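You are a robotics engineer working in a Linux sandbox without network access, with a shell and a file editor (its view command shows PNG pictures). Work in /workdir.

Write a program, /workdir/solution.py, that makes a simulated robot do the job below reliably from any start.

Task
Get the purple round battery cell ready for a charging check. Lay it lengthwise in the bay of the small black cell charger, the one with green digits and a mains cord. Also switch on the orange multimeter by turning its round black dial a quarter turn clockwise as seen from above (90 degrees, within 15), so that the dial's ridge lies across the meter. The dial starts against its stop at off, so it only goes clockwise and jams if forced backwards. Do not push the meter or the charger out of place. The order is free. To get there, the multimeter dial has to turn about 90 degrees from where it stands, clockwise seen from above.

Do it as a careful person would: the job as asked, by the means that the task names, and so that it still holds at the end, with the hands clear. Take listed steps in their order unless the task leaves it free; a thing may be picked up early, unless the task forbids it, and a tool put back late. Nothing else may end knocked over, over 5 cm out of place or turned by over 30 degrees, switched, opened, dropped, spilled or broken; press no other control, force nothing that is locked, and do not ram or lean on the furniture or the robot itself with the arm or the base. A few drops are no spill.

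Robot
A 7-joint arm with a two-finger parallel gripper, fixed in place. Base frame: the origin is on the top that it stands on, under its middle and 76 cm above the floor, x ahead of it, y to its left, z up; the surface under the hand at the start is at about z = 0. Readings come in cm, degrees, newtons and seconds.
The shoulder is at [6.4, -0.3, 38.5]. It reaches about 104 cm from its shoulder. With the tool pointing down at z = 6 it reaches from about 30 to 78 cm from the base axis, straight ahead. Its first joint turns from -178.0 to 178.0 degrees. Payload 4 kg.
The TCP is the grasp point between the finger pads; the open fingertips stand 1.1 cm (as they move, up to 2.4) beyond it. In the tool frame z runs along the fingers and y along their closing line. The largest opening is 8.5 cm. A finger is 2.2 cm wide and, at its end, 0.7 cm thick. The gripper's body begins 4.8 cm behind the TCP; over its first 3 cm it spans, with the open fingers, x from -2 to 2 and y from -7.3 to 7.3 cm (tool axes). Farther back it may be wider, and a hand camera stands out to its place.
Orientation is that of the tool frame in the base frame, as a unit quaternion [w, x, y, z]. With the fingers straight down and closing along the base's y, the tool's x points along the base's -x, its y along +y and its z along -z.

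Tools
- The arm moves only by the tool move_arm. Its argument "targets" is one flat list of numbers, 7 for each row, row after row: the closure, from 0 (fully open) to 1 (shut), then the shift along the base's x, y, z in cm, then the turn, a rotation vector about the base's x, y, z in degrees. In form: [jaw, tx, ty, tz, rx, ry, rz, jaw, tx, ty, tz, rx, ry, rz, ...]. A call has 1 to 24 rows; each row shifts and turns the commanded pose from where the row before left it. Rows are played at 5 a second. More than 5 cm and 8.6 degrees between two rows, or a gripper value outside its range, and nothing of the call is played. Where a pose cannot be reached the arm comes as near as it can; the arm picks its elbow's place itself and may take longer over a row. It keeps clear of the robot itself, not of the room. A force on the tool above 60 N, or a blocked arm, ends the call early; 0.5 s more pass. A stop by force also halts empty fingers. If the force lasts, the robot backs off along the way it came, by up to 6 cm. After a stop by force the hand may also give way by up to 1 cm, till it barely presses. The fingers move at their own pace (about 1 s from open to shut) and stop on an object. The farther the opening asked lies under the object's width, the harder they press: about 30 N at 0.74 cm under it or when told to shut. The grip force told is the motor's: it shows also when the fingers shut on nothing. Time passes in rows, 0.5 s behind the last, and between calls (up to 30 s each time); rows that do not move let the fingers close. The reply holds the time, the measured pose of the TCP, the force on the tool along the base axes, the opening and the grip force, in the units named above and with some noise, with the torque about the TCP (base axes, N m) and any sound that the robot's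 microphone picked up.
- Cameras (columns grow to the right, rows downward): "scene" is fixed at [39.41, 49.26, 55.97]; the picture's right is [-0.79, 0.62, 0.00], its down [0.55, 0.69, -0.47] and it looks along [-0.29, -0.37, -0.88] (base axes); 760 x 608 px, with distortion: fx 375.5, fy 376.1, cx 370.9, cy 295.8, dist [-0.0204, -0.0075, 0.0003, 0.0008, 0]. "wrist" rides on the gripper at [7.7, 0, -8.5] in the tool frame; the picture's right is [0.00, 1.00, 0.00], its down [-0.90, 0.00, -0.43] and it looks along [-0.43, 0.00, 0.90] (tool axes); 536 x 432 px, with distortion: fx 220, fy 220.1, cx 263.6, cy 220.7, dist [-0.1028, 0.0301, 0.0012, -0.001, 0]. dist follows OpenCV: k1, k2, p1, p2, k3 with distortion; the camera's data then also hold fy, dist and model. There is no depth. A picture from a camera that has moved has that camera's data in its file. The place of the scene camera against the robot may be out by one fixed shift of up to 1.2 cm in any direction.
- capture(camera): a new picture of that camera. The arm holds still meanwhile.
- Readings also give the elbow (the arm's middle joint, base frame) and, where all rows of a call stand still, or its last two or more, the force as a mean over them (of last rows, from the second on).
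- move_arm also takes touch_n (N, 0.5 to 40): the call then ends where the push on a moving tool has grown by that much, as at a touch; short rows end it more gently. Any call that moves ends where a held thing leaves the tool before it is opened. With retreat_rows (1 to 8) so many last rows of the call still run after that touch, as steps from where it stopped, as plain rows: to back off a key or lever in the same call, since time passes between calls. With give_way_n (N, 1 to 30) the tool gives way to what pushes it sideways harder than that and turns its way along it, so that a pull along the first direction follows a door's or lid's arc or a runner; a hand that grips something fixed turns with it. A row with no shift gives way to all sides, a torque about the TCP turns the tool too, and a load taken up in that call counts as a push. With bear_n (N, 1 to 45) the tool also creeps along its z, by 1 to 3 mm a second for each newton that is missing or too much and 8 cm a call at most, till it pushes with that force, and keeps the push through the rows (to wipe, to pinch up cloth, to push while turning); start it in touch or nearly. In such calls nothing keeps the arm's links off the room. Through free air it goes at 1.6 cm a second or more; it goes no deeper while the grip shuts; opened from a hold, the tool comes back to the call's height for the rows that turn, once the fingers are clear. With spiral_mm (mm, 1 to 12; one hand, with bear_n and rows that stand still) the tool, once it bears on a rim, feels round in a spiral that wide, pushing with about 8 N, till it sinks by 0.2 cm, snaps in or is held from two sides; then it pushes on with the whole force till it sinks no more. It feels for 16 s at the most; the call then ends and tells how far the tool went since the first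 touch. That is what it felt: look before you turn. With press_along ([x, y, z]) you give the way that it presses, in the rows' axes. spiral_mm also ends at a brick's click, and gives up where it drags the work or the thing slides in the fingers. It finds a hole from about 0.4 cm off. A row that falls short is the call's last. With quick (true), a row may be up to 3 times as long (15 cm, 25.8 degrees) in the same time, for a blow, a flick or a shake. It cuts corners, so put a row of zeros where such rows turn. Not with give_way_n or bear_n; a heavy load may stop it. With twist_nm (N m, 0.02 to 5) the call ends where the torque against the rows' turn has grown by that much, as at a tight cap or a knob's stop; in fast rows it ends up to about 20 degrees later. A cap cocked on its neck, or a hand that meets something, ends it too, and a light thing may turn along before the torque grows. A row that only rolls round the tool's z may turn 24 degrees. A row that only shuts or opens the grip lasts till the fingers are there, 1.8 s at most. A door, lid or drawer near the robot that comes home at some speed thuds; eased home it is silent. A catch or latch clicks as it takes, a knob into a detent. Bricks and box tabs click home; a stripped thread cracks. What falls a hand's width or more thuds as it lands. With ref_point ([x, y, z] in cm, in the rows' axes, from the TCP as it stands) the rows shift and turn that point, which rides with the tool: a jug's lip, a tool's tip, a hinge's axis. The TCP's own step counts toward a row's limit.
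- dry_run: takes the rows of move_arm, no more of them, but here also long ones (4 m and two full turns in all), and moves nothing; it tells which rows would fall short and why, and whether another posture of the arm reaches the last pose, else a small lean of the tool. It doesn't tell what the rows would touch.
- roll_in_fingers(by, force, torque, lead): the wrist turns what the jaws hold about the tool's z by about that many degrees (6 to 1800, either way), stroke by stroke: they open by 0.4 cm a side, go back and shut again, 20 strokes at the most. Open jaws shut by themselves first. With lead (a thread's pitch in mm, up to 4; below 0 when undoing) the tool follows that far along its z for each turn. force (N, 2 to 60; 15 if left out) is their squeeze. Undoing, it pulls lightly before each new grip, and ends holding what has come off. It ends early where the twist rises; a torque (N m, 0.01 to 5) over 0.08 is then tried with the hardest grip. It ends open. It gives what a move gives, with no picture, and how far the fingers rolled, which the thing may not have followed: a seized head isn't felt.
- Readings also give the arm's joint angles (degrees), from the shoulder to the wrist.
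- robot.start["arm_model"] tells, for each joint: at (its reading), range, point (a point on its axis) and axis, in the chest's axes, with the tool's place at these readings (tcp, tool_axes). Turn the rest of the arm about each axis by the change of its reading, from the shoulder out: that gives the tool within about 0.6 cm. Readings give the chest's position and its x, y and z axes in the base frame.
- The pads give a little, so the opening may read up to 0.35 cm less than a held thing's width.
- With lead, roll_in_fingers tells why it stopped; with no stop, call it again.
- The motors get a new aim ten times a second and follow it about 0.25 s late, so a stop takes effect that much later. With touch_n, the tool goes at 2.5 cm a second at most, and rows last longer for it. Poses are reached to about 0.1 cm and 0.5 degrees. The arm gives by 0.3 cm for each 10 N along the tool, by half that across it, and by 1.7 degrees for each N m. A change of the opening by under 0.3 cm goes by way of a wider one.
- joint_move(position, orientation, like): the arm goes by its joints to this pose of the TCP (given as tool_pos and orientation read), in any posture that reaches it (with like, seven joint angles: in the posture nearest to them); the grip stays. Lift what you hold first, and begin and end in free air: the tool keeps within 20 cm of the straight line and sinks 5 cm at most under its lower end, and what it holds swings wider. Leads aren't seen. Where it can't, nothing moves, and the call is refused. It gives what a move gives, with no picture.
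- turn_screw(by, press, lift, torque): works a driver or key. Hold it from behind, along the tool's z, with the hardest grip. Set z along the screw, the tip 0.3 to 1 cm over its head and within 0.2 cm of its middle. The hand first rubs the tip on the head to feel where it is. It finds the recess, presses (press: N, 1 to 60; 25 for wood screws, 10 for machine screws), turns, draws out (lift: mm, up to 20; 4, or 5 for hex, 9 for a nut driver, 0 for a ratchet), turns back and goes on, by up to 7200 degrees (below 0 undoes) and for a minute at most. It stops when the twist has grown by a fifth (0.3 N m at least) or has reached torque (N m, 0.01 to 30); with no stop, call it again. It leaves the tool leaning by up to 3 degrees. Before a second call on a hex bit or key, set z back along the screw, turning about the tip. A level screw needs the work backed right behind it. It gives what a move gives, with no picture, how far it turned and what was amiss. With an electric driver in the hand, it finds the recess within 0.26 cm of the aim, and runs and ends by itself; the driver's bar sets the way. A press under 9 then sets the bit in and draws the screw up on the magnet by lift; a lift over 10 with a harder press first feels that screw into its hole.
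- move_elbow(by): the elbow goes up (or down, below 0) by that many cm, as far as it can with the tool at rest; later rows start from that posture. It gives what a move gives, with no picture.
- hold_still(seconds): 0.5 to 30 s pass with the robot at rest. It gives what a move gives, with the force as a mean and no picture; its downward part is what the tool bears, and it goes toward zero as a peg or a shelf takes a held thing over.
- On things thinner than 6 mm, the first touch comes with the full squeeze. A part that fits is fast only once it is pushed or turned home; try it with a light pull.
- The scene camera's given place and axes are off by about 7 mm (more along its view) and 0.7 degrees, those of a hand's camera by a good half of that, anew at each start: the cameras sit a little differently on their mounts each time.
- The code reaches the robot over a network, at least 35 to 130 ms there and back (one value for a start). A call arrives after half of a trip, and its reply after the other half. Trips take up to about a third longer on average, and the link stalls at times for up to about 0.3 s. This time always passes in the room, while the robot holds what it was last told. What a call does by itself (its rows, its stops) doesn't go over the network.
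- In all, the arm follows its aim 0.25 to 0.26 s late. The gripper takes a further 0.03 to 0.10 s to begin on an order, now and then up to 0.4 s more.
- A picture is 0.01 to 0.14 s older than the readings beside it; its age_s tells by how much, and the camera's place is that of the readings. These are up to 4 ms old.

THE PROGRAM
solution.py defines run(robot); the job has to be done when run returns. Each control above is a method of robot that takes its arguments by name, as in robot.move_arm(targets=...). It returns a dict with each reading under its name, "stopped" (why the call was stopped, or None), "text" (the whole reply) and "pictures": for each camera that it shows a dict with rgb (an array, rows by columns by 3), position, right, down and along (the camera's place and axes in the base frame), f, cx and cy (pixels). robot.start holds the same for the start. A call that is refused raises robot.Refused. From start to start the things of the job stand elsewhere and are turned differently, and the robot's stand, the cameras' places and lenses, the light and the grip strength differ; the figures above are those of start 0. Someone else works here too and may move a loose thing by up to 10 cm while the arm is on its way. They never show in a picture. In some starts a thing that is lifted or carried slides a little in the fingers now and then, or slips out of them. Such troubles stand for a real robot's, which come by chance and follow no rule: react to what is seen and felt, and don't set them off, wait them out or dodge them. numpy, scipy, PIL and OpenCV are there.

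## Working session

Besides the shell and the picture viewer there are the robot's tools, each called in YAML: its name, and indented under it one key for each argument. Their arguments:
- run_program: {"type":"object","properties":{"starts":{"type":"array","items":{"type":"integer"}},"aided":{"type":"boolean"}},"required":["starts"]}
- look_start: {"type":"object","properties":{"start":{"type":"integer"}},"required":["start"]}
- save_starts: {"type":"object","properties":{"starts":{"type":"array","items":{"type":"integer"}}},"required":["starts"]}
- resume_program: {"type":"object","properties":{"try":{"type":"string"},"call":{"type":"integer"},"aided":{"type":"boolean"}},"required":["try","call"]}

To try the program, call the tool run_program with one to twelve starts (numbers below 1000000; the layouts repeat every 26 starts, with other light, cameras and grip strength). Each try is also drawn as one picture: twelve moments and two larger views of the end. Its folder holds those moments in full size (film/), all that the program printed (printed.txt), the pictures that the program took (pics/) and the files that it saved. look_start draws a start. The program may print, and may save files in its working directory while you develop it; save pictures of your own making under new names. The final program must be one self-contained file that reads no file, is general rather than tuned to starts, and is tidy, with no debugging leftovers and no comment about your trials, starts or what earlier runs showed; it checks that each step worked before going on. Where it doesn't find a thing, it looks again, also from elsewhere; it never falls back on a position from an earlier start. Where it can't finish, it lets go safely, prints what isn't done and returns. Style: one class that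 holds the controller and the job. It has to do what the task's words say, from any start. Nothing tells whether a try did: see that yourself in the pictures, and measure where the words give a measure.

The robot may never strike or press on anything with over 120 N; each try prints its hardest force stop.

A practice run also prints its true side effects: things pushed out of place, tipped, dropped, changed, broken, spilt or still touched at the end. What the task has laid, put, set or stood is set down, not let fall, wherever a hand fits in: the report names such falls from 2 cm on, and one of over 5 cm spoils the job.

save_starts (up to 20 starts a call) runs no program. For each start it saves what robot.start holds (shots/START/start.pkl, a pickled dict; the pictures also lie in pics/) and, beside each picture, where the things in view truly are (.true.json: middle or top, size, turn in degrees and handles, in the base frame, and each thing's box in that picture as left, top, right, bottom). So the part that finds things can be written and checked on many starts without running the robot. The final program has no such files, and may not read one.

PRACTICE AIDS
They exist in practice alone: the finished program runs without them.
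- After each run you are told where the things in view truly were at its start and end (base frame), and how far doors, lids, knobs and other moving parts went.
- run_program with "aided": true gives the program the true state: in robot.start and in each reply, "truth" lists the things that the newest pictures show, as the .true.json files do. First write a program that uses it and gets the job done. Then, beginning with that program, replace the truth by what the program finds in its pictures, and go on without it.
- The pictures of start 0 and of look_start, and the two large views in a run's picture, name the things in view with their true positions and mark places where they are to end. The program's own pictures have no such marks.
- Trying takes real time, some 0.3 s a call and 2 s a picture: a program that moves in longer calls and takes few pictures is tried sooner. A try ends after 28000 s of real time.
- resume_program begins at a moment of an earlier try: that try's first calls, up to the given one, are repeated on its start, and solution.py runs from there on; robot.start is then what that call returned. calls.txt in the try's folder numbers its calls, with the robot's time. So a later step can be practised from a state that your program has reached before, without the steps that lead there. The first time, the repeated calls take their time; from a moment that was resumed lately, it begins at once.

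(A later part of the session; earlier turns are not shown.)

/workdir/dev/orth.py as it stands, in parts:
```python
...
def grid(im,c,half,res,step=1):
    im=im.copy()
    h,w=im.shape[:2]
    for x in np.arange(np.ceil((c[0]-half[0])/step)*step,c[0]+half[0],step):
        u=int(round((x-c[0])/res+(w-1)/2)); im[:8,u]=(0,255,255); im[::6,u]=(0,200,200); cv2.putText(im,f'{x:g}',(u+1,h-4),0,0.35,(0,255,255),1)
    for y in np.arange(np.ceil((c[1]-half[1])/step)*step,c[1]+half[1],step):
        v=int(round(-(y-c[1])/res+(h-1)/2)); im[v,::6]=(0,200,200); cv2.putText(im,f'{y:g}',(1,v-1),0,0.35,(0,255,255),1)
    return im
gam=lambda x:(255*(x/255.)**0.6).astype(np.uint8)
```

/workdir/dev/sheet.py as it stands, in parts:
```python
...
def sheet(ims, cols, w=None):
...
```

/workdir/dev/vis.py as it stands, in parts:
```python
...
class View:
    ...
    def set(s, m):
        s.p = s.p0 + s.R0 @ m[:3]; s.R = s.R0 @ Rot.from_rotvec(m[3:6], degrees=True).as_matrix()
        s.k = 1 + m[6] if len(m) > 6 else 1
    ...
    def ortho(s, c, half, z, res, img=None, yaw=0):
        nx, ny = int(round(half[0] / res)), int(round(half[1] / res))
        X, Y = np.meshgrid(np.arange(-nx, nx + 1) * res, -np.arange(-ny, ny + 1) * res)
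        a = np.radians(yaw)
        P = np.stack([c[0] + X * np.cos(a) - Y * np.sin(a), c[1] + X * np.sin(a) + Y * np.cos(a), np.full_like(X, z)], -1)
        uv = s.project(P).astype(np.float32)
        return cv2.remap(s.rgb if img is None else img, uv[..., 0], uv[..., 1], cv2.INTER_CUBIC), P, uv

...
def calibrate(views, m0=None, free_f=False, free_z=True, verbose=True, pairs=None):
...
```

```bash
cd /workdir; ls; ls dev runs; cat dev/base.py; cat dev/vis.py; cat solution.py | tail -60
```

```text
dev
pics
runs
shots
solution.py
start0
tab.py
dev:
base.py
data.py
orth.py
s1.png
s2.png
sheet.py
showlog.py
vis.py

runs:
003_start1
004_start1
005_start3
006_start3
007_start0
008_start0
009_start0
010_start12
010_start16
010_start28
010_start4
010_start5
010_start8
import pickle
import numpy as np, cv2
from scipy.spatial.transform import Rotation as Rot

DOWN = np.diag([-1.0, 1.0, -1.0])
def rz(d): return Rot.from_euler('z', d, degrees=True).as_matrix()
def tool(yaw, pitch=0.0, lean=0.0):
    return rz(yaw) @ DOWN @ Rot.from_euler('yx', [pitch, lean], degrees=True).as_matrix()

class Base:
    def __init__(s, robot):
        s.robot = robot; s.jaw = 0.0; s.log = []
        s.note(robot.start)
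        j = robot.start['joint angles']
        s.yaw = 0.0 if j[6] > 0 else -360.0
        s.pitch = s.lean = 0.0
        s.truth = {}
        s.tr(robot.start)
    def tr(s, r):
        t = r.get('truth')
        if t is None: return
        if isinstance(t, dict): t = t.get('things', t)
        for x in t: s.truth[x['name']] = x
    def note(s, r):
        s.r = r
        s.p = np.array(r['tool_pos'], float)
        q = r['orientation']; s.R = Rot.from_quat([*q[1:], q[0]]).as_matrix()
        return r
    def go(s, p, yaw=None, pitch=None, lean=None, jaw=None, step=4.5, settle=3, **kw):
        yaw = s.yaw if yaw is None else yaw; pitch = s.pitch if pitch is None else pitch; lean = s.lean if lean is None else lean
        if jaw is not None: s.jaw = jaw
        d = np.array(p, float) - s.p
        n = int(max(1, np.ceil(np.linalg.norm(d) / step), np.ceil(np.linalg.norm([yaw - s.yaw, pitch - s.pitch, lean - s.lean]) / 8)))
        rows = []; R = s.R
        for k in range(1, n + 1):
            f = k / n
            Rn = tool(s.yaw + f * (yaw - s.yaw), s.pitch + f * (pitch - s.pitch), s.lean + f * (lean - s.lean))
            rows.append([s.jaw, *(d / n), *Rot.from_matrix(Rn @ R.T).as_rotvec(degrees=True)]); R = Rn
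        s.yaw, s.pitch, s.lean = yaw, pitch, lean
        rows += [[s.jaw, 0, 0, 0, 0, 0, 0]] * settle; n = len(rows)
        for k in range(0, n, 24):
            r = s.note(s.robot.move_arm(targets=[float(v) for row in rows[k:k + 24] for v in row], **kw))
            if r['stopped']: print('STOP', r['stopped']); break
        print('go', np.round(p, 2), yaw, pitch, lean, '->', r['tool_pos'], np.round(Rot.from_matrix(s.R @ tool(yaw, pitch, lean).T).as_rotvec(degrees=True), 1), np.round(r['joint angles']).astype(int), 'F', r['force'], 'T', r['wrist_torque'], r['grip_width'], r['finger_force'], r.get('sound', ''))
        return r
    def shot(s, tag, cam='wrist'):
        r = s.robot.capture(camera=cam); s.tr(r)
        pic = dict(r['pictures'][cam]); pic.update(tag=tag, p=s.p, R=s.R, grip=s.r['grip_width'], cam=cam)
        s.log.append(pic)
        return pic
    def save(s):
        pickle.dump(dict(log=s.log, truth=s.truth), open('log.pkl', 'wb'))
import numpy as np, cv2
from scipy.spatial.transform import Rotation as Rot
from scipy.optimize import least_squares

class View:
    def __init__(s, pic, mount=None):
        s.rgb = np.ascontiguousarray(pic['rgb'])
        A = np.array([pic['right'], pic['down'], pic['along']], float).T
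        s.R0 = Rot.from_matrix(A).as_matrix(); s.p0 = np.array(pic['position'], float)
        s.K = np.array([[pic['f'], 0, pic['cx']], [0, pic.get('fy', pic['f']), pic['cy']], [0, 0, 1]], float)
        s.dist = np.array(pic.get('dist', np.zeros(5)), float)
        s.set(np.zeros(6) if mount is None else mount)
    def set(s, m):
        s.p = s.p0 + s.R0 @ m[:3]; s.R = s.R0 @ Rot.from_rotvec(m[3:6], degrees=True).as_matrix()
        s.k = 1 + m[6] if len(m) > 6 else 1
    def project(s, P):
        c = (np.asarray(P, float) - s.p) @ s.R
        z = np.maximum(c[..., 2], 1e-3); x, y = c[..., 0] / z, c[..., 1] / z
        r2 = np.minimum(x * x + y * y, 9); k1, k2, p1, p2, k3 = s.dist
        g = 1 + r2 * (k1 + r2 * (k2 + r2 * k3))
        u = x * g + 2 * p1 * x * y + p2 * (r2 + 2 * x * x); v = y * g + p1 * (r2 + 2 * y * y) + 2 * p2 * x * y
        return np.stack([s.k * s.K[0, 0] * u + s.K[0, 2], s.k * s.K[1, 1] * v + s.K[1, 2]], -1)
    def norm(s, uv):
        n = cv2.undistortPointsIter(np.asarray(uv, float).reshape(-1, 1, 2), s.K, s.dist, None, None, (3, 30, 1e-9)).reshape(-1, 2)
        return np.c_[n, np.ones(len(n))]
    def rays(s, uv):
        n = s.norm(uv); n[:, :2] /= s.k
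        return n @ s.R.T
    def on_plane(s, uv, z):
        d = s.rays(uv); return s.p + d * ((z - s.p[2]) / d[:, 2])[:, None]
    def ortho(s, c, half, z, res, img=None, yaw=0):
        nx, ny = int(round(half[0] / res)), int(round(half[1] / res))
        X, Y = np.meshgrid(np.arange(-nx, nx + 1) * res, -np.arange(-ny, ny + 1) * res)
        a = np.radians(yaw)
        P = np.stack([c[0] + X * np.cos(a) - Y * np.sin(a), c[1] + X * np.sin(a) + Y * np.cos(a), np.full_like(X, z)], -1)
        uv = s.project(P).astype(np.float32)
        return cv2.remap(s.rgb if img is None else img, uv[..., 0], uv[..., 1], cv2.INTER_CUBIC), P, uv

def texture(v):
    g = np.log(cv2.cvtColor(v.rgb, cv2.COLOR_RGB2GRAY).astype(np.float32) + 8)
    return g

def matches(a, b, res=0.1):
    c = (a.p[:2] + b.p[:2]) / 2
    out = []
    ims = []
    for v in (a, b):
        im, P, uv = v.ortho(c, (20, 20), 0, res, texture(v))
        h, w = v.rgb.shape[:2]
        ok = (uv[..., 0] > 3) & (uv[..., 0] < w - 4) & (uv[..., 1] > 3) & (uv[..., 1] < 0.58 * h)
        im = cv2.GaussianBlur(im, (0, 0), 1.2) - cv2.GaussianBlur(im, (0, 0), 5)
        ims.append((im, ok))
    H, S = 14, 14
    ok = cv2.erode((ims[0][1] & ims[1][1]).astype(np.uint8), np.ones((2 * H + 1,) * 2), borderValue=0)
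    ok[:H + S] = ok[-H - S:] = 0; ok[:, :H + S] = ok[:, -H - S:] = 0
    pts = cv2.goodFeaturesToTrack(ims[0][0], 150, 0.01, 12, mask=ok, blockSize=11)
    if pts is None: return None
    pa, pb = [], []
    for x, y in pts.reshape(-1, 2).astype(int):
        m = cv2.matchTemplate(ims[1][0][y - H - S:y + H + S + 1, x - H - S:x + H + S + 1], ims[0][0][y - H:y + H + 1, x - H:x + H + 1], cv2.TM_CCOEFF_NORMED)
        _, sc, _, (i, j) = cv2.minMaxLoc(m)
        if sc < 0.8 or not (0 < i < 2 * S and 0 < j < 2 * S): continue
        dx = 0.5 * (m[j, i - 1] - m[j, i + 1]) / (m[j, i - 1] - 2 * sc + m[j, i + 1]); dy = 0.5 * (m[j - 1, i] - m[j + 1, i]) / (m[j - 1, i] - 2 * sc + m[j + 1, i])
        pa.append(P[y, x]); pb.append(P[y, x] + [(i + dx - S) * res, -(j + dy - S) * res, 0])
    if len(pa) < 5: return None
    return a.project(np.array(pa)), b.project(np.array(pb))

def calibrate(views, m0=None, free_f=False, free_z=True, verbose=True, pairs=None):
    m = np.zeros(8) if m0 is None else m0
    for it in range(2):
        for v in views: v.set(m)
        M = []
        for i, j in pairs or [(i, j) for i in range(len(views)) for j in range(i)]:
            r = matches(views[i], views[j])
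            if r is not None: M.append((views[i], views[j], *r))
        def res(m):
            for v in views: v.set(m)
            e = [(a.on_plane(ua, m[7]) - b.on_plane(ub, m[7]))[:, :2].ravel() for a, b, ua, ub in M]
            return np.r_[np.concatenate(e) / 0.03, m[:3] / 0.4, m[3:6] / 0.5, m[6] / (0.02 if free_f else 1e-6), m[7] / (0.3 if free_z else 1e-5)]
        for fs in (5, 1):
            r = least_squares(res, m, loss='cauchy', f_scale=fs, x_scale=[1,1,1,1,1,1,.01,1]); m = r.x
        e = res(m)[:-8] * 0.03
        if verbose: print(len(M), len(e) // 2, np.round(m, 3), 'med', np.median(np.abs(e)).round(4))
    return m

def triang(obs):
    A = np.zeros((3, 3)); b = np.zeros(3)
    for v, uv in obs:
        d = v.rays([uv])[0]; d /= np.linalg.norm(d); Q = np.eye(3) - np.outer(d, d); A += Q; b += Q @ v.p
    return np.linalg.solve(A, b)
        s.tr(robot.start)
    def tr(s, r):
        t = r.get('truth')
        if t is None: return
        if isinstance(t, dict): t = t.get('things', t)
        for x in t: s.truth[x['name']] = x
    def note(s, r):
        s.r = r
        s.p = np.array(r['tool_pos'], float)
        q = r['orientation']; s.R = Rot.from_quat([*q[1:], q[0]]).as_matrix()
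        return r
    def go(s, p, yaw=None, pitch=None, lean=None, jaw=None, step=4.5, settle=3, **kw):
        yaw = s.yaw if yaw is None else yaw; pitch = s.pitch if pitch is None else pitch; lean = s.lean if lean is None else lean
        if jaw is not None: s.jaw = jaw
        d = np.array(p, float) - s.p
        n = int(max(1, np.ceil(np.linalg.norm(d) / step), np.ceil(np.linalg.norm([yaw - s.yaw, pitch - s.pitch, lean - s.lean]) / 8)))
        rows = []; R = s.R
        for k in range(1, n + 1):
            f = k / n
            Rn = tool(s.yaw + f * (yaw - s.yaw), s.pitch + f * (pitch - s.pitch), s.lean + f * (lean - s.lean))
            rows.append([s.jaw, *(d / n), *Rot.from_matrix(Rn @ R.T).as_rotvec(degrees=True)]); R = Rn
        s.yaw, s.pitch, s.lean = yaw, pitch, lean
        rows += [[s.jaw, 0, 0, 0, 0, 0, 0]] * settle; n = len(rows)
        for k in range(0, n, 24):
            r = s.note(s.robot.move_arm(targets=[float(v) for row in rows[k:k + 24] for v in row], **kw))
            if r['stopped']: print('STOP', r['stopped']); break
        print('go', np.round(p, 2), yaw, pitch, lean, '->', r['tool_pos'], np.round(Rot.from_matrix(s.R @ tool(yaw, pitch, lean).T).as_rotvec(degrees=True), 1), np.round(r['joint angles']).astype(int), 'F', r['force'], 'T', r['wrist_torque'], r['grip_width'], r['finger_force'], r.get('sound', ''))
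        return r
    def shot(s, tag, cam='wrist'):
        r = s.robot.capture(camera=cam); s.tr(r)
        pic = dict(r['pictures'][cam]); pic.update(tag=tag, p=s.p, R=s.R, grip=s.r['grip_width'], cam=cam)
        s.log.append(pic)
        return pic
    def save(s):
        pickle.dump(dict(log=s.log, truth=s.truth), open('log.pkl', 'wb'))

def run(robot):
    b = Base(robot)
    T = b.truth
    dial = np.array(T['multimeter dial']['centre']); bay = np.array(T['cell charger bay']['top'])
    b.go([b.p[0], b.p[1], 34], settle=0)
    b.go([45, 15, 34], -180, settle=0)
    r = robot.joint_move(position=[45, 15, 34], orientation=[0, 1, 0, 0], like=[18, 20, 0, 100, 0, 60, -18]); b.note(r); b.yaw = -180
    b.go(b.p, settle=0); b.shot('s1')
    b.go([38, 26, 34], -270, settle=0); b.shot('s2')
    b.go([dial[0] - 4, dial[1] + 8, 14], -270, settle=0); b.shot('c1')
    b.go([dial[0] - 4, dial[1] - 2, 14], -90, settle=0); b.shot('c2')
    b.go([dial[0] - 6, dial[1], 9], -180, settle=0); b.shot('dial')
    cell = np.array(T['round cell']['centre']); cy = T['round cell']['yaw']
    for k in range(2):
        yaw = (cy + 180 * k + 350) % 360 - 350
        b.go(cell + [0, 0, 10], yaw, jaw=0.6, settle=0); b.shot('cell10'); b.log[-1]['cell'] = T['round cell']
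        cell = np.array(T['round cell']['centre'])
        b.go(cell + [0, 0, 5], yaw, jaw=0.6, settle=0); b.shot('cell5'); b.log[-1]['cell'] = T['round cell']
        cell = np.array(T['round cell']['centre'])
        b.go(cell + [0, 0, 10], settle=0)
    b.go([38, bay[1] - 22, 14], -270, settle=0)
    b.go([29.5, bay[1] - 10, 13], -270, lean=10, settle=0); b.shot('ch1')
    b.go([28.5, bay[1], 9], settle=0); b.shot('ch2')
    b.save()
```

```bash
cd /workdir; cat dev/data.py dev/sheet.py dev/orth.py dev/showlog.py; cat shots/0/pics/000_scene.true.json | head -c 3500
```

```text
import pickle,json,numpy as np
def start(i):
    s=pickle.load(open(f'../shots/{i}/start.pkl','rb')); T={}
    for c in ('scene','wrist'):
        for t in json.load(open(f'../shots/{i}/pics/000_{c}.true.json'))['things']: T.setdefault(t['name'],t)
    return s,T
import sys, cv2, numpy as np
def sheet(ims, cols, w=None):
    if w:
        ims=[cv2.resize(i,(w,int(i.shape[0]*w/i.shape[1])),interpolation=cv2.INTER_AREA if w<i.shape[1] else cv2.INTER_CUBIC) for i in ims]
    H=max(i.shape[0] for i in ims); W=max(i.shape[1] for i in ims)
    rows=(len(ims)+cols-1)//cols
    out=np.zeros((rows*H,cols*W,3),np.uint8)
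    for k,i in enumerate(ims):
        r,c=divmod(k,cols); out[r*H:r*H+i.shape[0],c*W:c*W+i.shape[1]]=i
    return out
def lab(im,t):
    im=im.copy(); cv2.putText(im,str(t),(4,18),0,0.6,(0,0,0),3); cv2.putText(im,str(t),(4,18),0,0.6,(0,255,255),1); return im
from vis import *
from sheet import *
def grid(im,c,half,res,step=1):
    im=im.copy()
    h,w=im.shape[:2]
    for x in np.arange(np.ceil((c[0]-half[0])/step)*step,c[0]+half[0],step):
        u=int(round((x-c[0])/res+(w-1)/2)); im[:8,u]=(0,255,255); im[::6,u]=(0,200,200); cv2.putText(im,f'{x:g}',(u+1,h-4),0,0.35,(0,255,255),1)
    for y in np.arange(np.ceil((c[1]-half[1])/step)*step,c[1]+half[1],step):
        v=int(round(-(y-c[1])/res+(h-1)/2)); im[v,::6]=(0,200,200); cv2.putText(im,f'{y:g}',(1,v-1),0,0.35,(0,255,255),1)
    return im
gam=lambda x:(255*(x/255.)**0.6).astype(np.uint8)
import sys,pickle
from sheet import *
L=pickle.load(open(sys.argv[1]+'/log.pkl','rb'))['log']
idx=eval(sys.argv[2]) if len(sys.argv)>2 else range(len(L))
cols=int(sys.argv[3]) if len(sys.argv)>3 else 3
w=int(sys.argv[4]) if len(sys.argv)>4 else 536
cv2.imwrite('s1.png',sheet([lab(L[i]['rgb'][:,:,::-1].copy(),f"{i} {L[i]['tag']}") for i in idx],cols,w=w))
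print([(i,l['tag']) for i,l in enumerate(L)])
{"time_s": 0.0, "things": [{"name": "round cell", "centre": [47.4, 28.2, 0.9], "size": [6.6, 1.7, 1.7], "yaw": -13.0, "tilt": 0, "foot_top_z": [0.0, 1.8], "box": [207, 388, 255, 419]}, {"name": "cell charger bay", "top": [29.5, 58.1, 1.0], "size": [6.8, 2.3], "yaw": 90.0}, {"name": "multimeter dial", "centre": [52.9, 16.0, 2.9], "handles": [[52.9, 16.0, 3.3]], "moves": "turns", "axis": [0.0, 0.0, -1.0], "pivot": [52.9, 16.0, 2.7], "now": -0.0, "shut_open": [0.0, 180.0], "box": [144, 349, 166, 368]}, {"name": "top left small parts cabinet drawer", "centre": [39.4, 60.7, 21.5], "handles": [[39.4, 52.4, 22.8]], "moves": "slides", "axis": [0.0, -1.0, 0.0], "now": 0.0, "shut_open": [0.0, 12.5], "box": [358, 500, 421, 565]}, {"name": "top second small parts cabinet drawer", "centre": [46.3, 60.7, 21.5], "handles": [[46.3, 52.4, 22.8]], "moves": "slides", "axis": [0.0, -1.0, 0.0], "now": 0.0, "shut_open": [0.0, 12.5], "box": [281, 564, 354, 628]}, {"name": "second left small parts cabinet drawer", "centre": [39.4, 60.7, 15.2], "handles": [[39.4, 52.4, 16.5]], "moves": "slides", "axis": [0.0, -1.0, 0.0], "now": 0.0, "shut_open": [0.0, 12.5], "box": [359, 499, 412, 552]}, {"name": "second second small parts cabinet drawer", "centre": [46.3, 60.7, 15.2], "handles": [[46.3, 52.4, 16.5]], "moves": "slides", "axis": [0.0, -1.0, 0.0], "now": 0.0, "shut_open": [0.0, 12.5], "box": [296, 553, 356, 612]}, {"name": "top third small parts cabinet drawer", "centre": [53.3, 60.7, 21.5], "handles": [[53.3, 52.4, 22.8]], "moves": "slides", "axis": [0.0, -1.0, 0.0], "now": 0.0, "shut_open": [0.0, 12.5]}, {"name": "soldering station", "centre": [21.0, 42.0, 4.0], "size": [10.8, 12.0, 8.0], "yaw": 90.0, "tilt": 0, "foot_top_z": [0.0, 8.0], "box": [377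, 312, 492, 419]}, {"name": "soldering heat dial", "centre": [27.7, 43.5, 2.4], "handles": [[27.8, 43.5, 2.4]], "moves": "turns", "axis": [-1.0, 0.0, 0.0], "pivot": [27.1, 43.5, 2.4], "now": -100.0, "shut_open": [-100.0, 100.0], "box": [394, 391, 410, 408]}, {"name": "soldering station switch", "centre": [28.0, 38.6, 1.5], "moves": "turns", "axis": [0.0, -1.0, 0.0], "pivot": [27.1, 38.6, 1.9], "now": -22.0, "shut_open": [-22.0, 22.0], "box": [374, 371, 384, 381]}, {"name": "third left small parts cabinet drawer", "centre": [39.4, 60.7, 8.9], "handles": [[39.4, 52.4, 10.2]], "moves": "slides", "axis": [0.0, -1.0, 0.0], "now": 0.0, "shut_open": [0.0, 12.5], "box": [361, 499, 405, 542]}, {"name": "soldering iron cord", "centre": [33.5, 35.5, 0.5], "corners": [[25.0, 30.6, 2.3], [37.5, 26.5, 0.2], [35.4, 43.3, 0.2], [27.0, 46.4, 1.2]], "top_z": 2.3, "box": [280, 323, 419, 441]}, {"name": "second third small parts cabinet drawer", "centre": [53.3, 60.7, 15.2], "handles": [[53.3, 52.4, 16.5]], "moves": "slides", "axis": [0.0, -1.0, 0.0], "now": 0.0, "shut_open": [0.0, 12.5], "box": [252, 614, 292, 628]}, {"name": "third second small parts cabinet drawer", "centre": [46.3, 60.7, 8.9], "handles": [[46.3, 52.4, 10.2]], "moves": "slides", "axis": [0.0, -1.0, 0.0], "now": 0.0, "shut_open": [0.0, 12.5], "box": [307, 545, 358, 594]}, {"name": "top right small parts cabinet drawer", "centre": [60.2, 60.7, 21.5], "handles": [[60.2, 52.4, 22.8]], "moves": "slides", "axis": [0.0, -1.0, 0.0], "now": 0.0, "shut_open": [0.0, 12.5]}]}
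```

```bash
cd /workdir/dev; python showlog.py ../runs/010_start4 "range(11)" 4 450; cp s1.png s2.png; python showlog.py ../runs/010_start12 "range(11)" 4 450
```

```text
[(0, 's1'), (1, 's2'), (2, 'c1'), (3, 'c2'), (4, 'dial'), (5, 'cell10'), (6, 'cell5'), (7, 'cell10'), (8, 'cell5'), (9, 'ch1'), (10, 'ch2')]
[(0, 's1'), (1, 's2'), (2, 'c1'), (3, 'c2'), (4, 'dial'), (5, 'cell10'), (6, 'cell5'), (7, 'cell10'), (8, 'cell5'), (9, 'ch1'), (10, 'ch2')]
```

View /workdir/dev/s2.png

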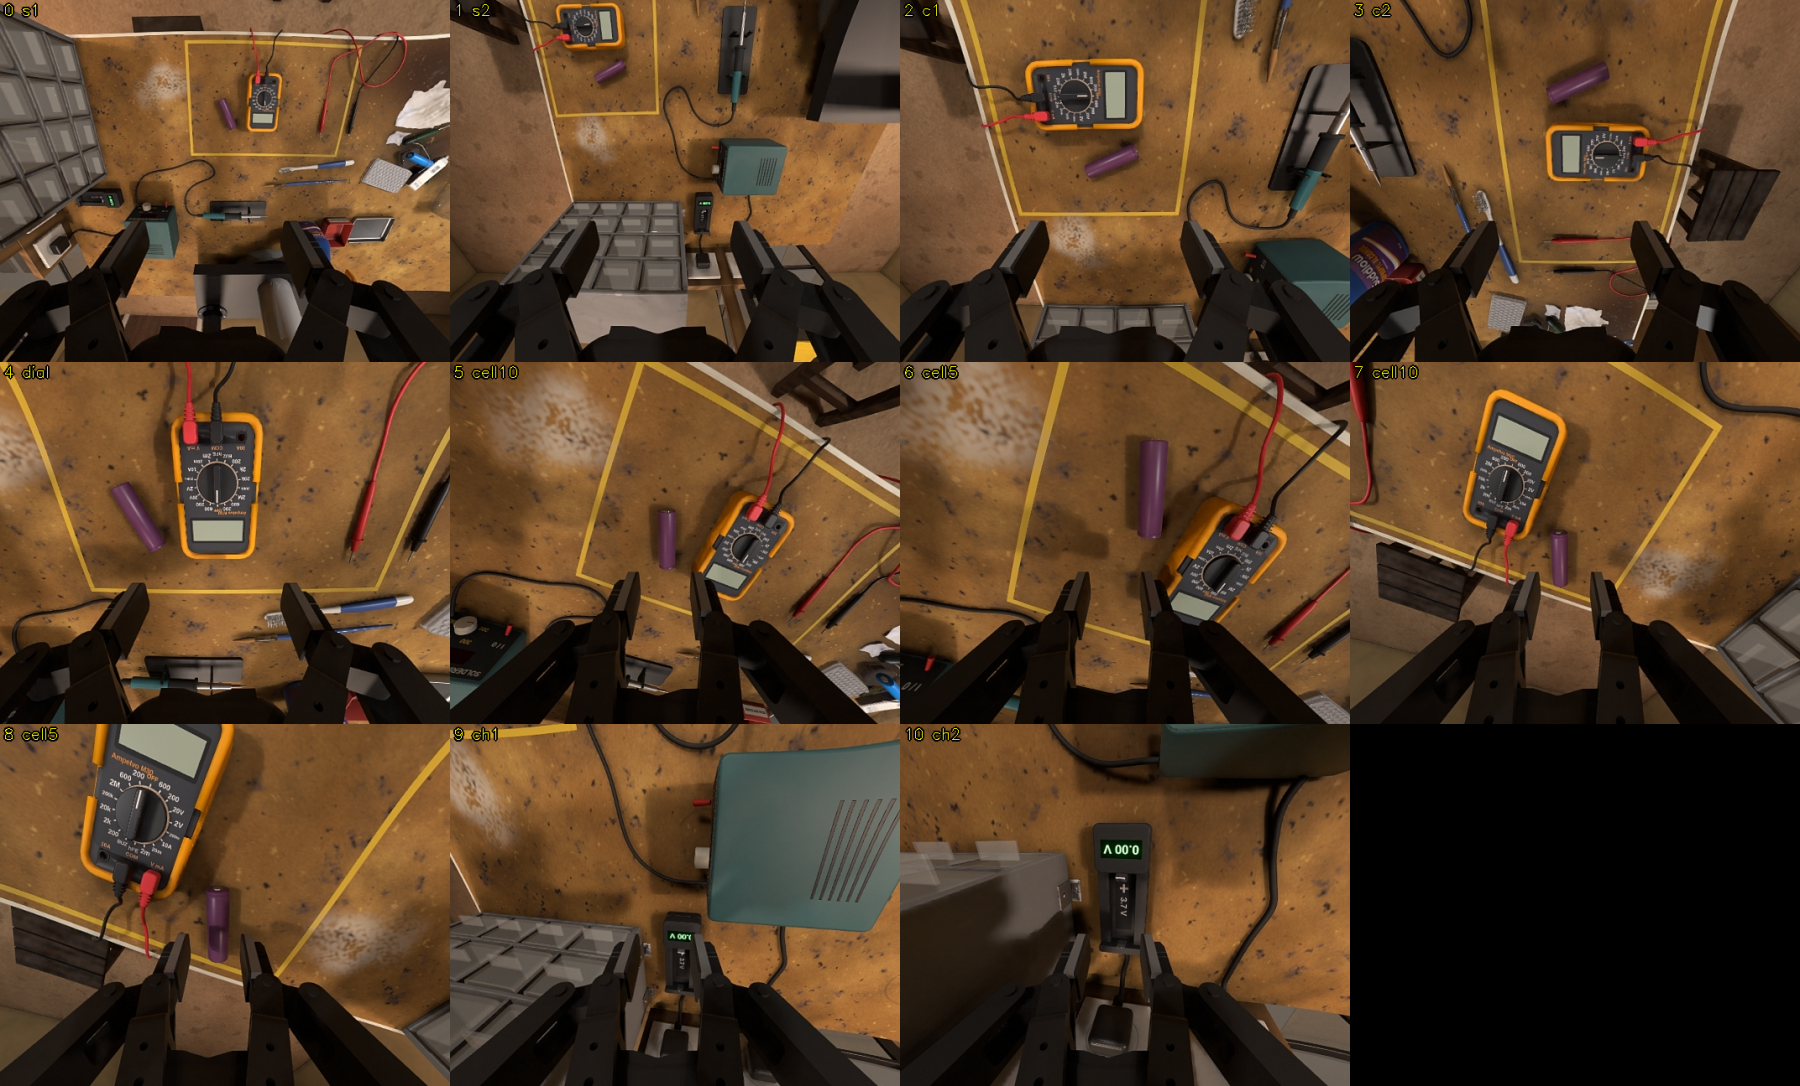

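View /workdir/dev/s1.png

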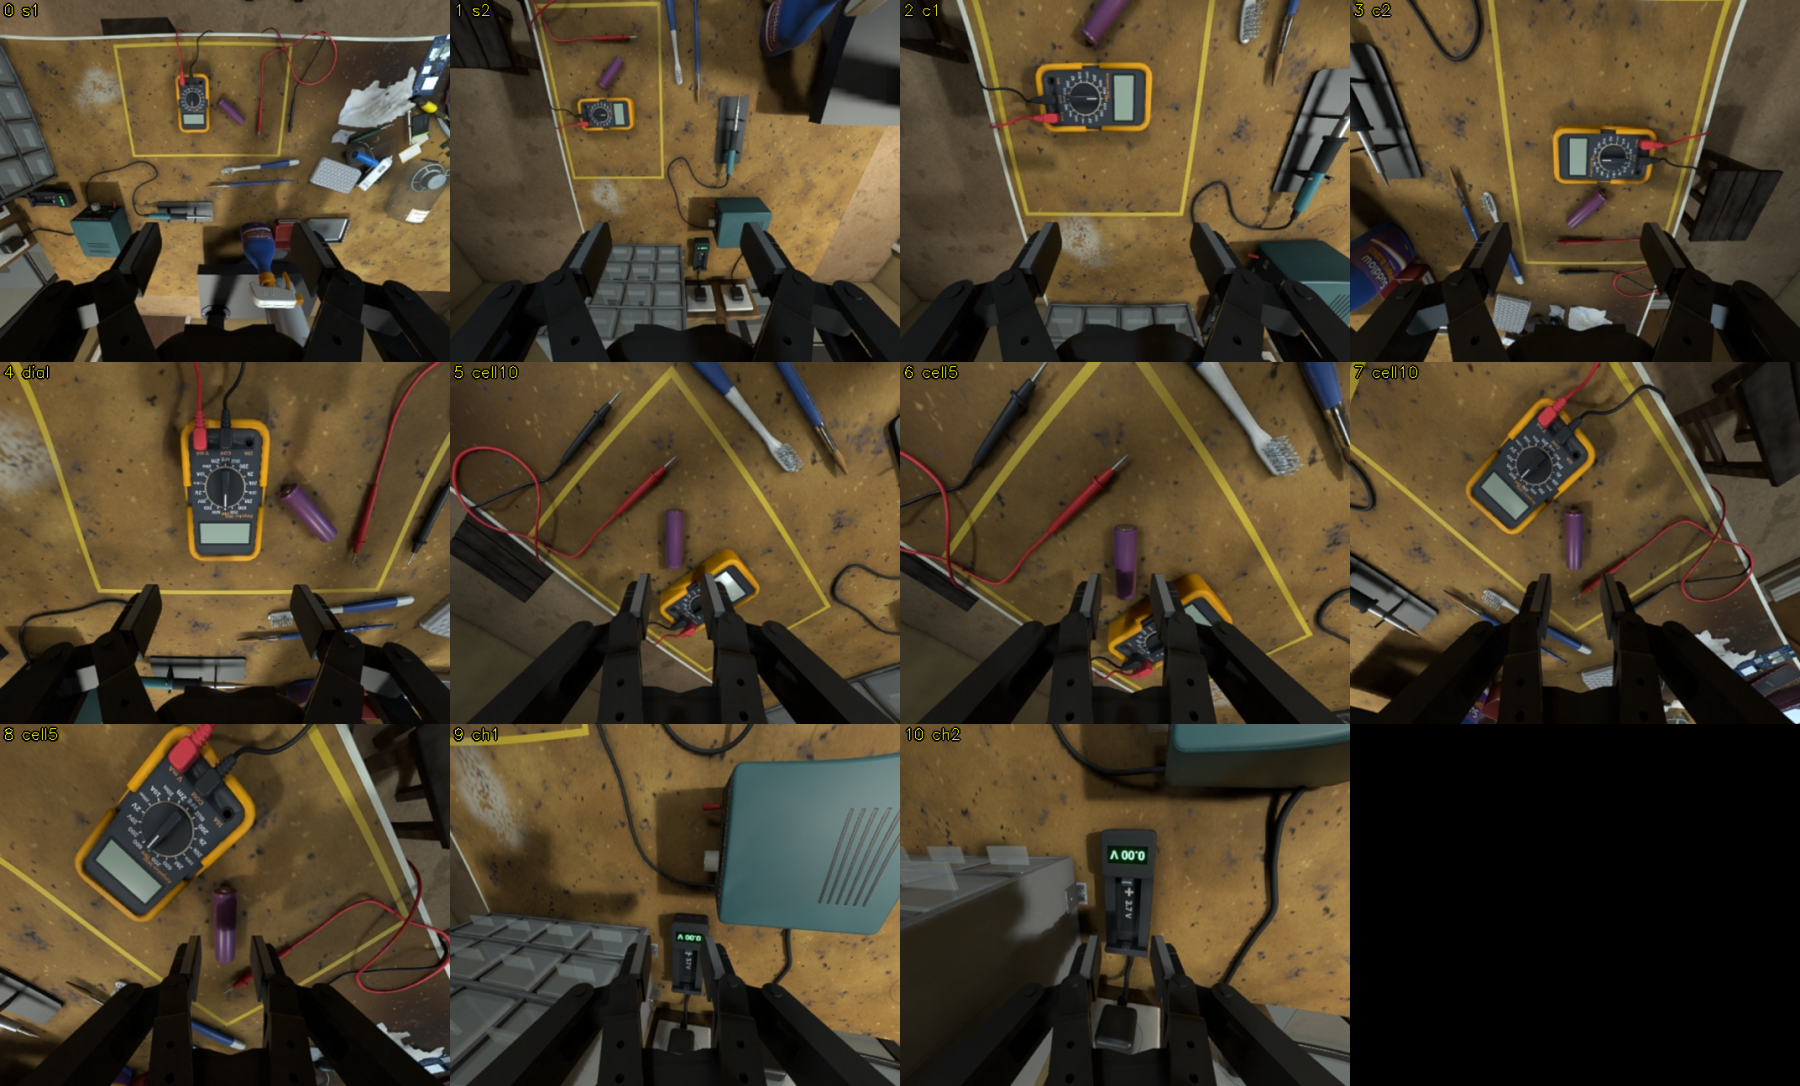

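View /workdir/start0/pics/000_scene.png

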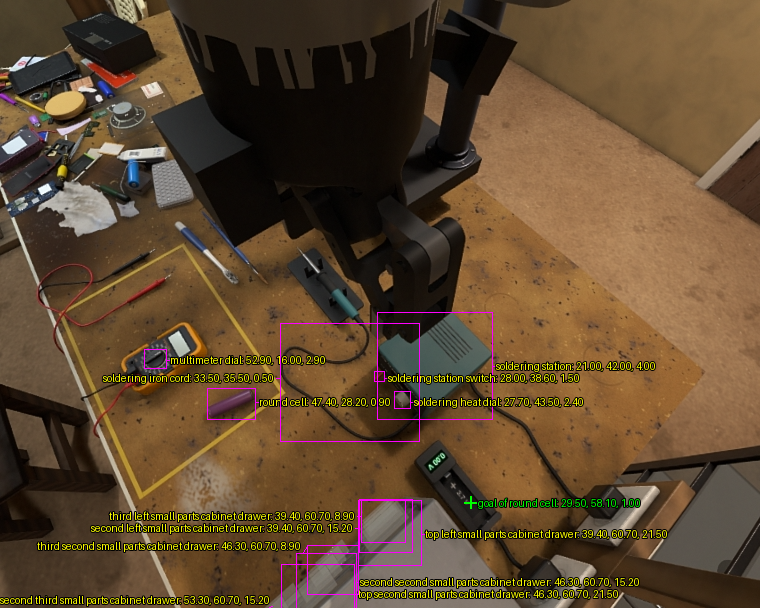

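```bash
cd /workdir/dev; cat > cal1.py <<'EOF'
import pickle,time
from vis import *
from orth import *
ims=[];ims2=[]
for s in (4,5,8,12,16,28):
    D=pickle.load(open(f'../runs/010_start{s}/log.pkl','rb')); L=D['log']; T=D['truth']
    V=[View(l) for l in L]
    t=time.time()
    m=calibrate([V[2],V[3],V[4]],free_z=False,verbose=False); t1=time.time()-t
    m2=calibrate([V[0],V[2],V[3],V[4]],m0=m,free_z=False,verbose=False)
    m3=calibrate([V[0],V[2],V[3],V[4],V[5],V[7],V[6],V[8]],m0=m,free_z=False,verbose=False)
    print(s,round(t1,2),m[:6].round(2),m2[:6].round(2),m3[:6].round(2),sep='\n   ')
    for v in V: v.set(m2)
    pickle.dump(m2,open(f'../runs/010_start{s}/m.pkl','wb'))
    d=np.array(T['multimeter dial']['centre']); b=np.array(T['cell charger bay']['top'])
    c=(b[0],b[1]-1.6)
    im=V[10].ortho(c,(3.5,7.5),2.6,0.025)[0]; ims.append(grid(gam(im)[:,:,::-1],c,(3.5,7.5),0.025))
    im=V[4].ortho(d,(3,3),2.6,0.02)[0]; ims2.append(grid(gam(im)[:,:,::-1],d,(3,3),0.02))
    print(d,b)
cv2.imwrite('s1.png',np.vstack([sheet(ims,6,301),sheet(ims2,6)]))
EOF
python cal1.py
```

```text
4
   0.52
   [ 0.85 -0.95  3.07  0.02 -2.99  5.48]
   [ 0.49 -0.2   0.55 -0.06 -0.03  0.01]
   [ 0.47 -0.15  0.53  0.01 -0.06  0.11]
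[52.9  6.   2.9] [29.5 48.1  1. ]
5
   0.57
   [-0.18 -0.75  2.33 -0.31 -1.12  3.01]
   [-0.4   0.14 -0.19 -0.43  0.8  -1.02]
   [-0.32  0.19 -0.15 -0.3   0.26  0.  ]
[52.9 11.   2.9] [29.5 53.1  1. ]
8
   0.6
   [-0.38 -0.99  3.31  0.14 -2.36  5.28]
   [-0.67 -0.21  0.67 -0.24  0.31 -0.36]
   [-0.61 -0.14  0.69 -0.04 -0.02  0.19]
[52.9  6.   2.9] [29.5 48.1  1. ]
12
   0.46
   [ 0.04 -1.11  2.64 -0.06 -2.81  5.59]
   [-0.37 -0.37  0.37 -0.12  0.06 -0.09]
   [-0.34 -0.35  0.32 -0.13  0.04 -0.12]
[52.9 21.   2.9] [29.5 63.1  1. ]
16
   0.47
   [ 0.35 -1.    2.41 -0.06 -2.72  4.72]
   [ 0.04 -1.33  2.3  -0.11 -0.11 -0.53]
   [ 0.05 -0.17 -0.14 -0.09 -0.2  -0.34]
[52.9 11.   2.9] [29.5 53.1  1. ]
28
   0.49
   [ 0.72 -1.21  2.67 -0.1  -3.56  6.84]
   [ 0.11 -0.57  0.24 -0.17  0.25 -0.08]
   [ 0.12 -0.54  0.26 -0.11  0.23 -0.  ]
[52.9  6.   2.9] [29.5 48.1  1. ]
```

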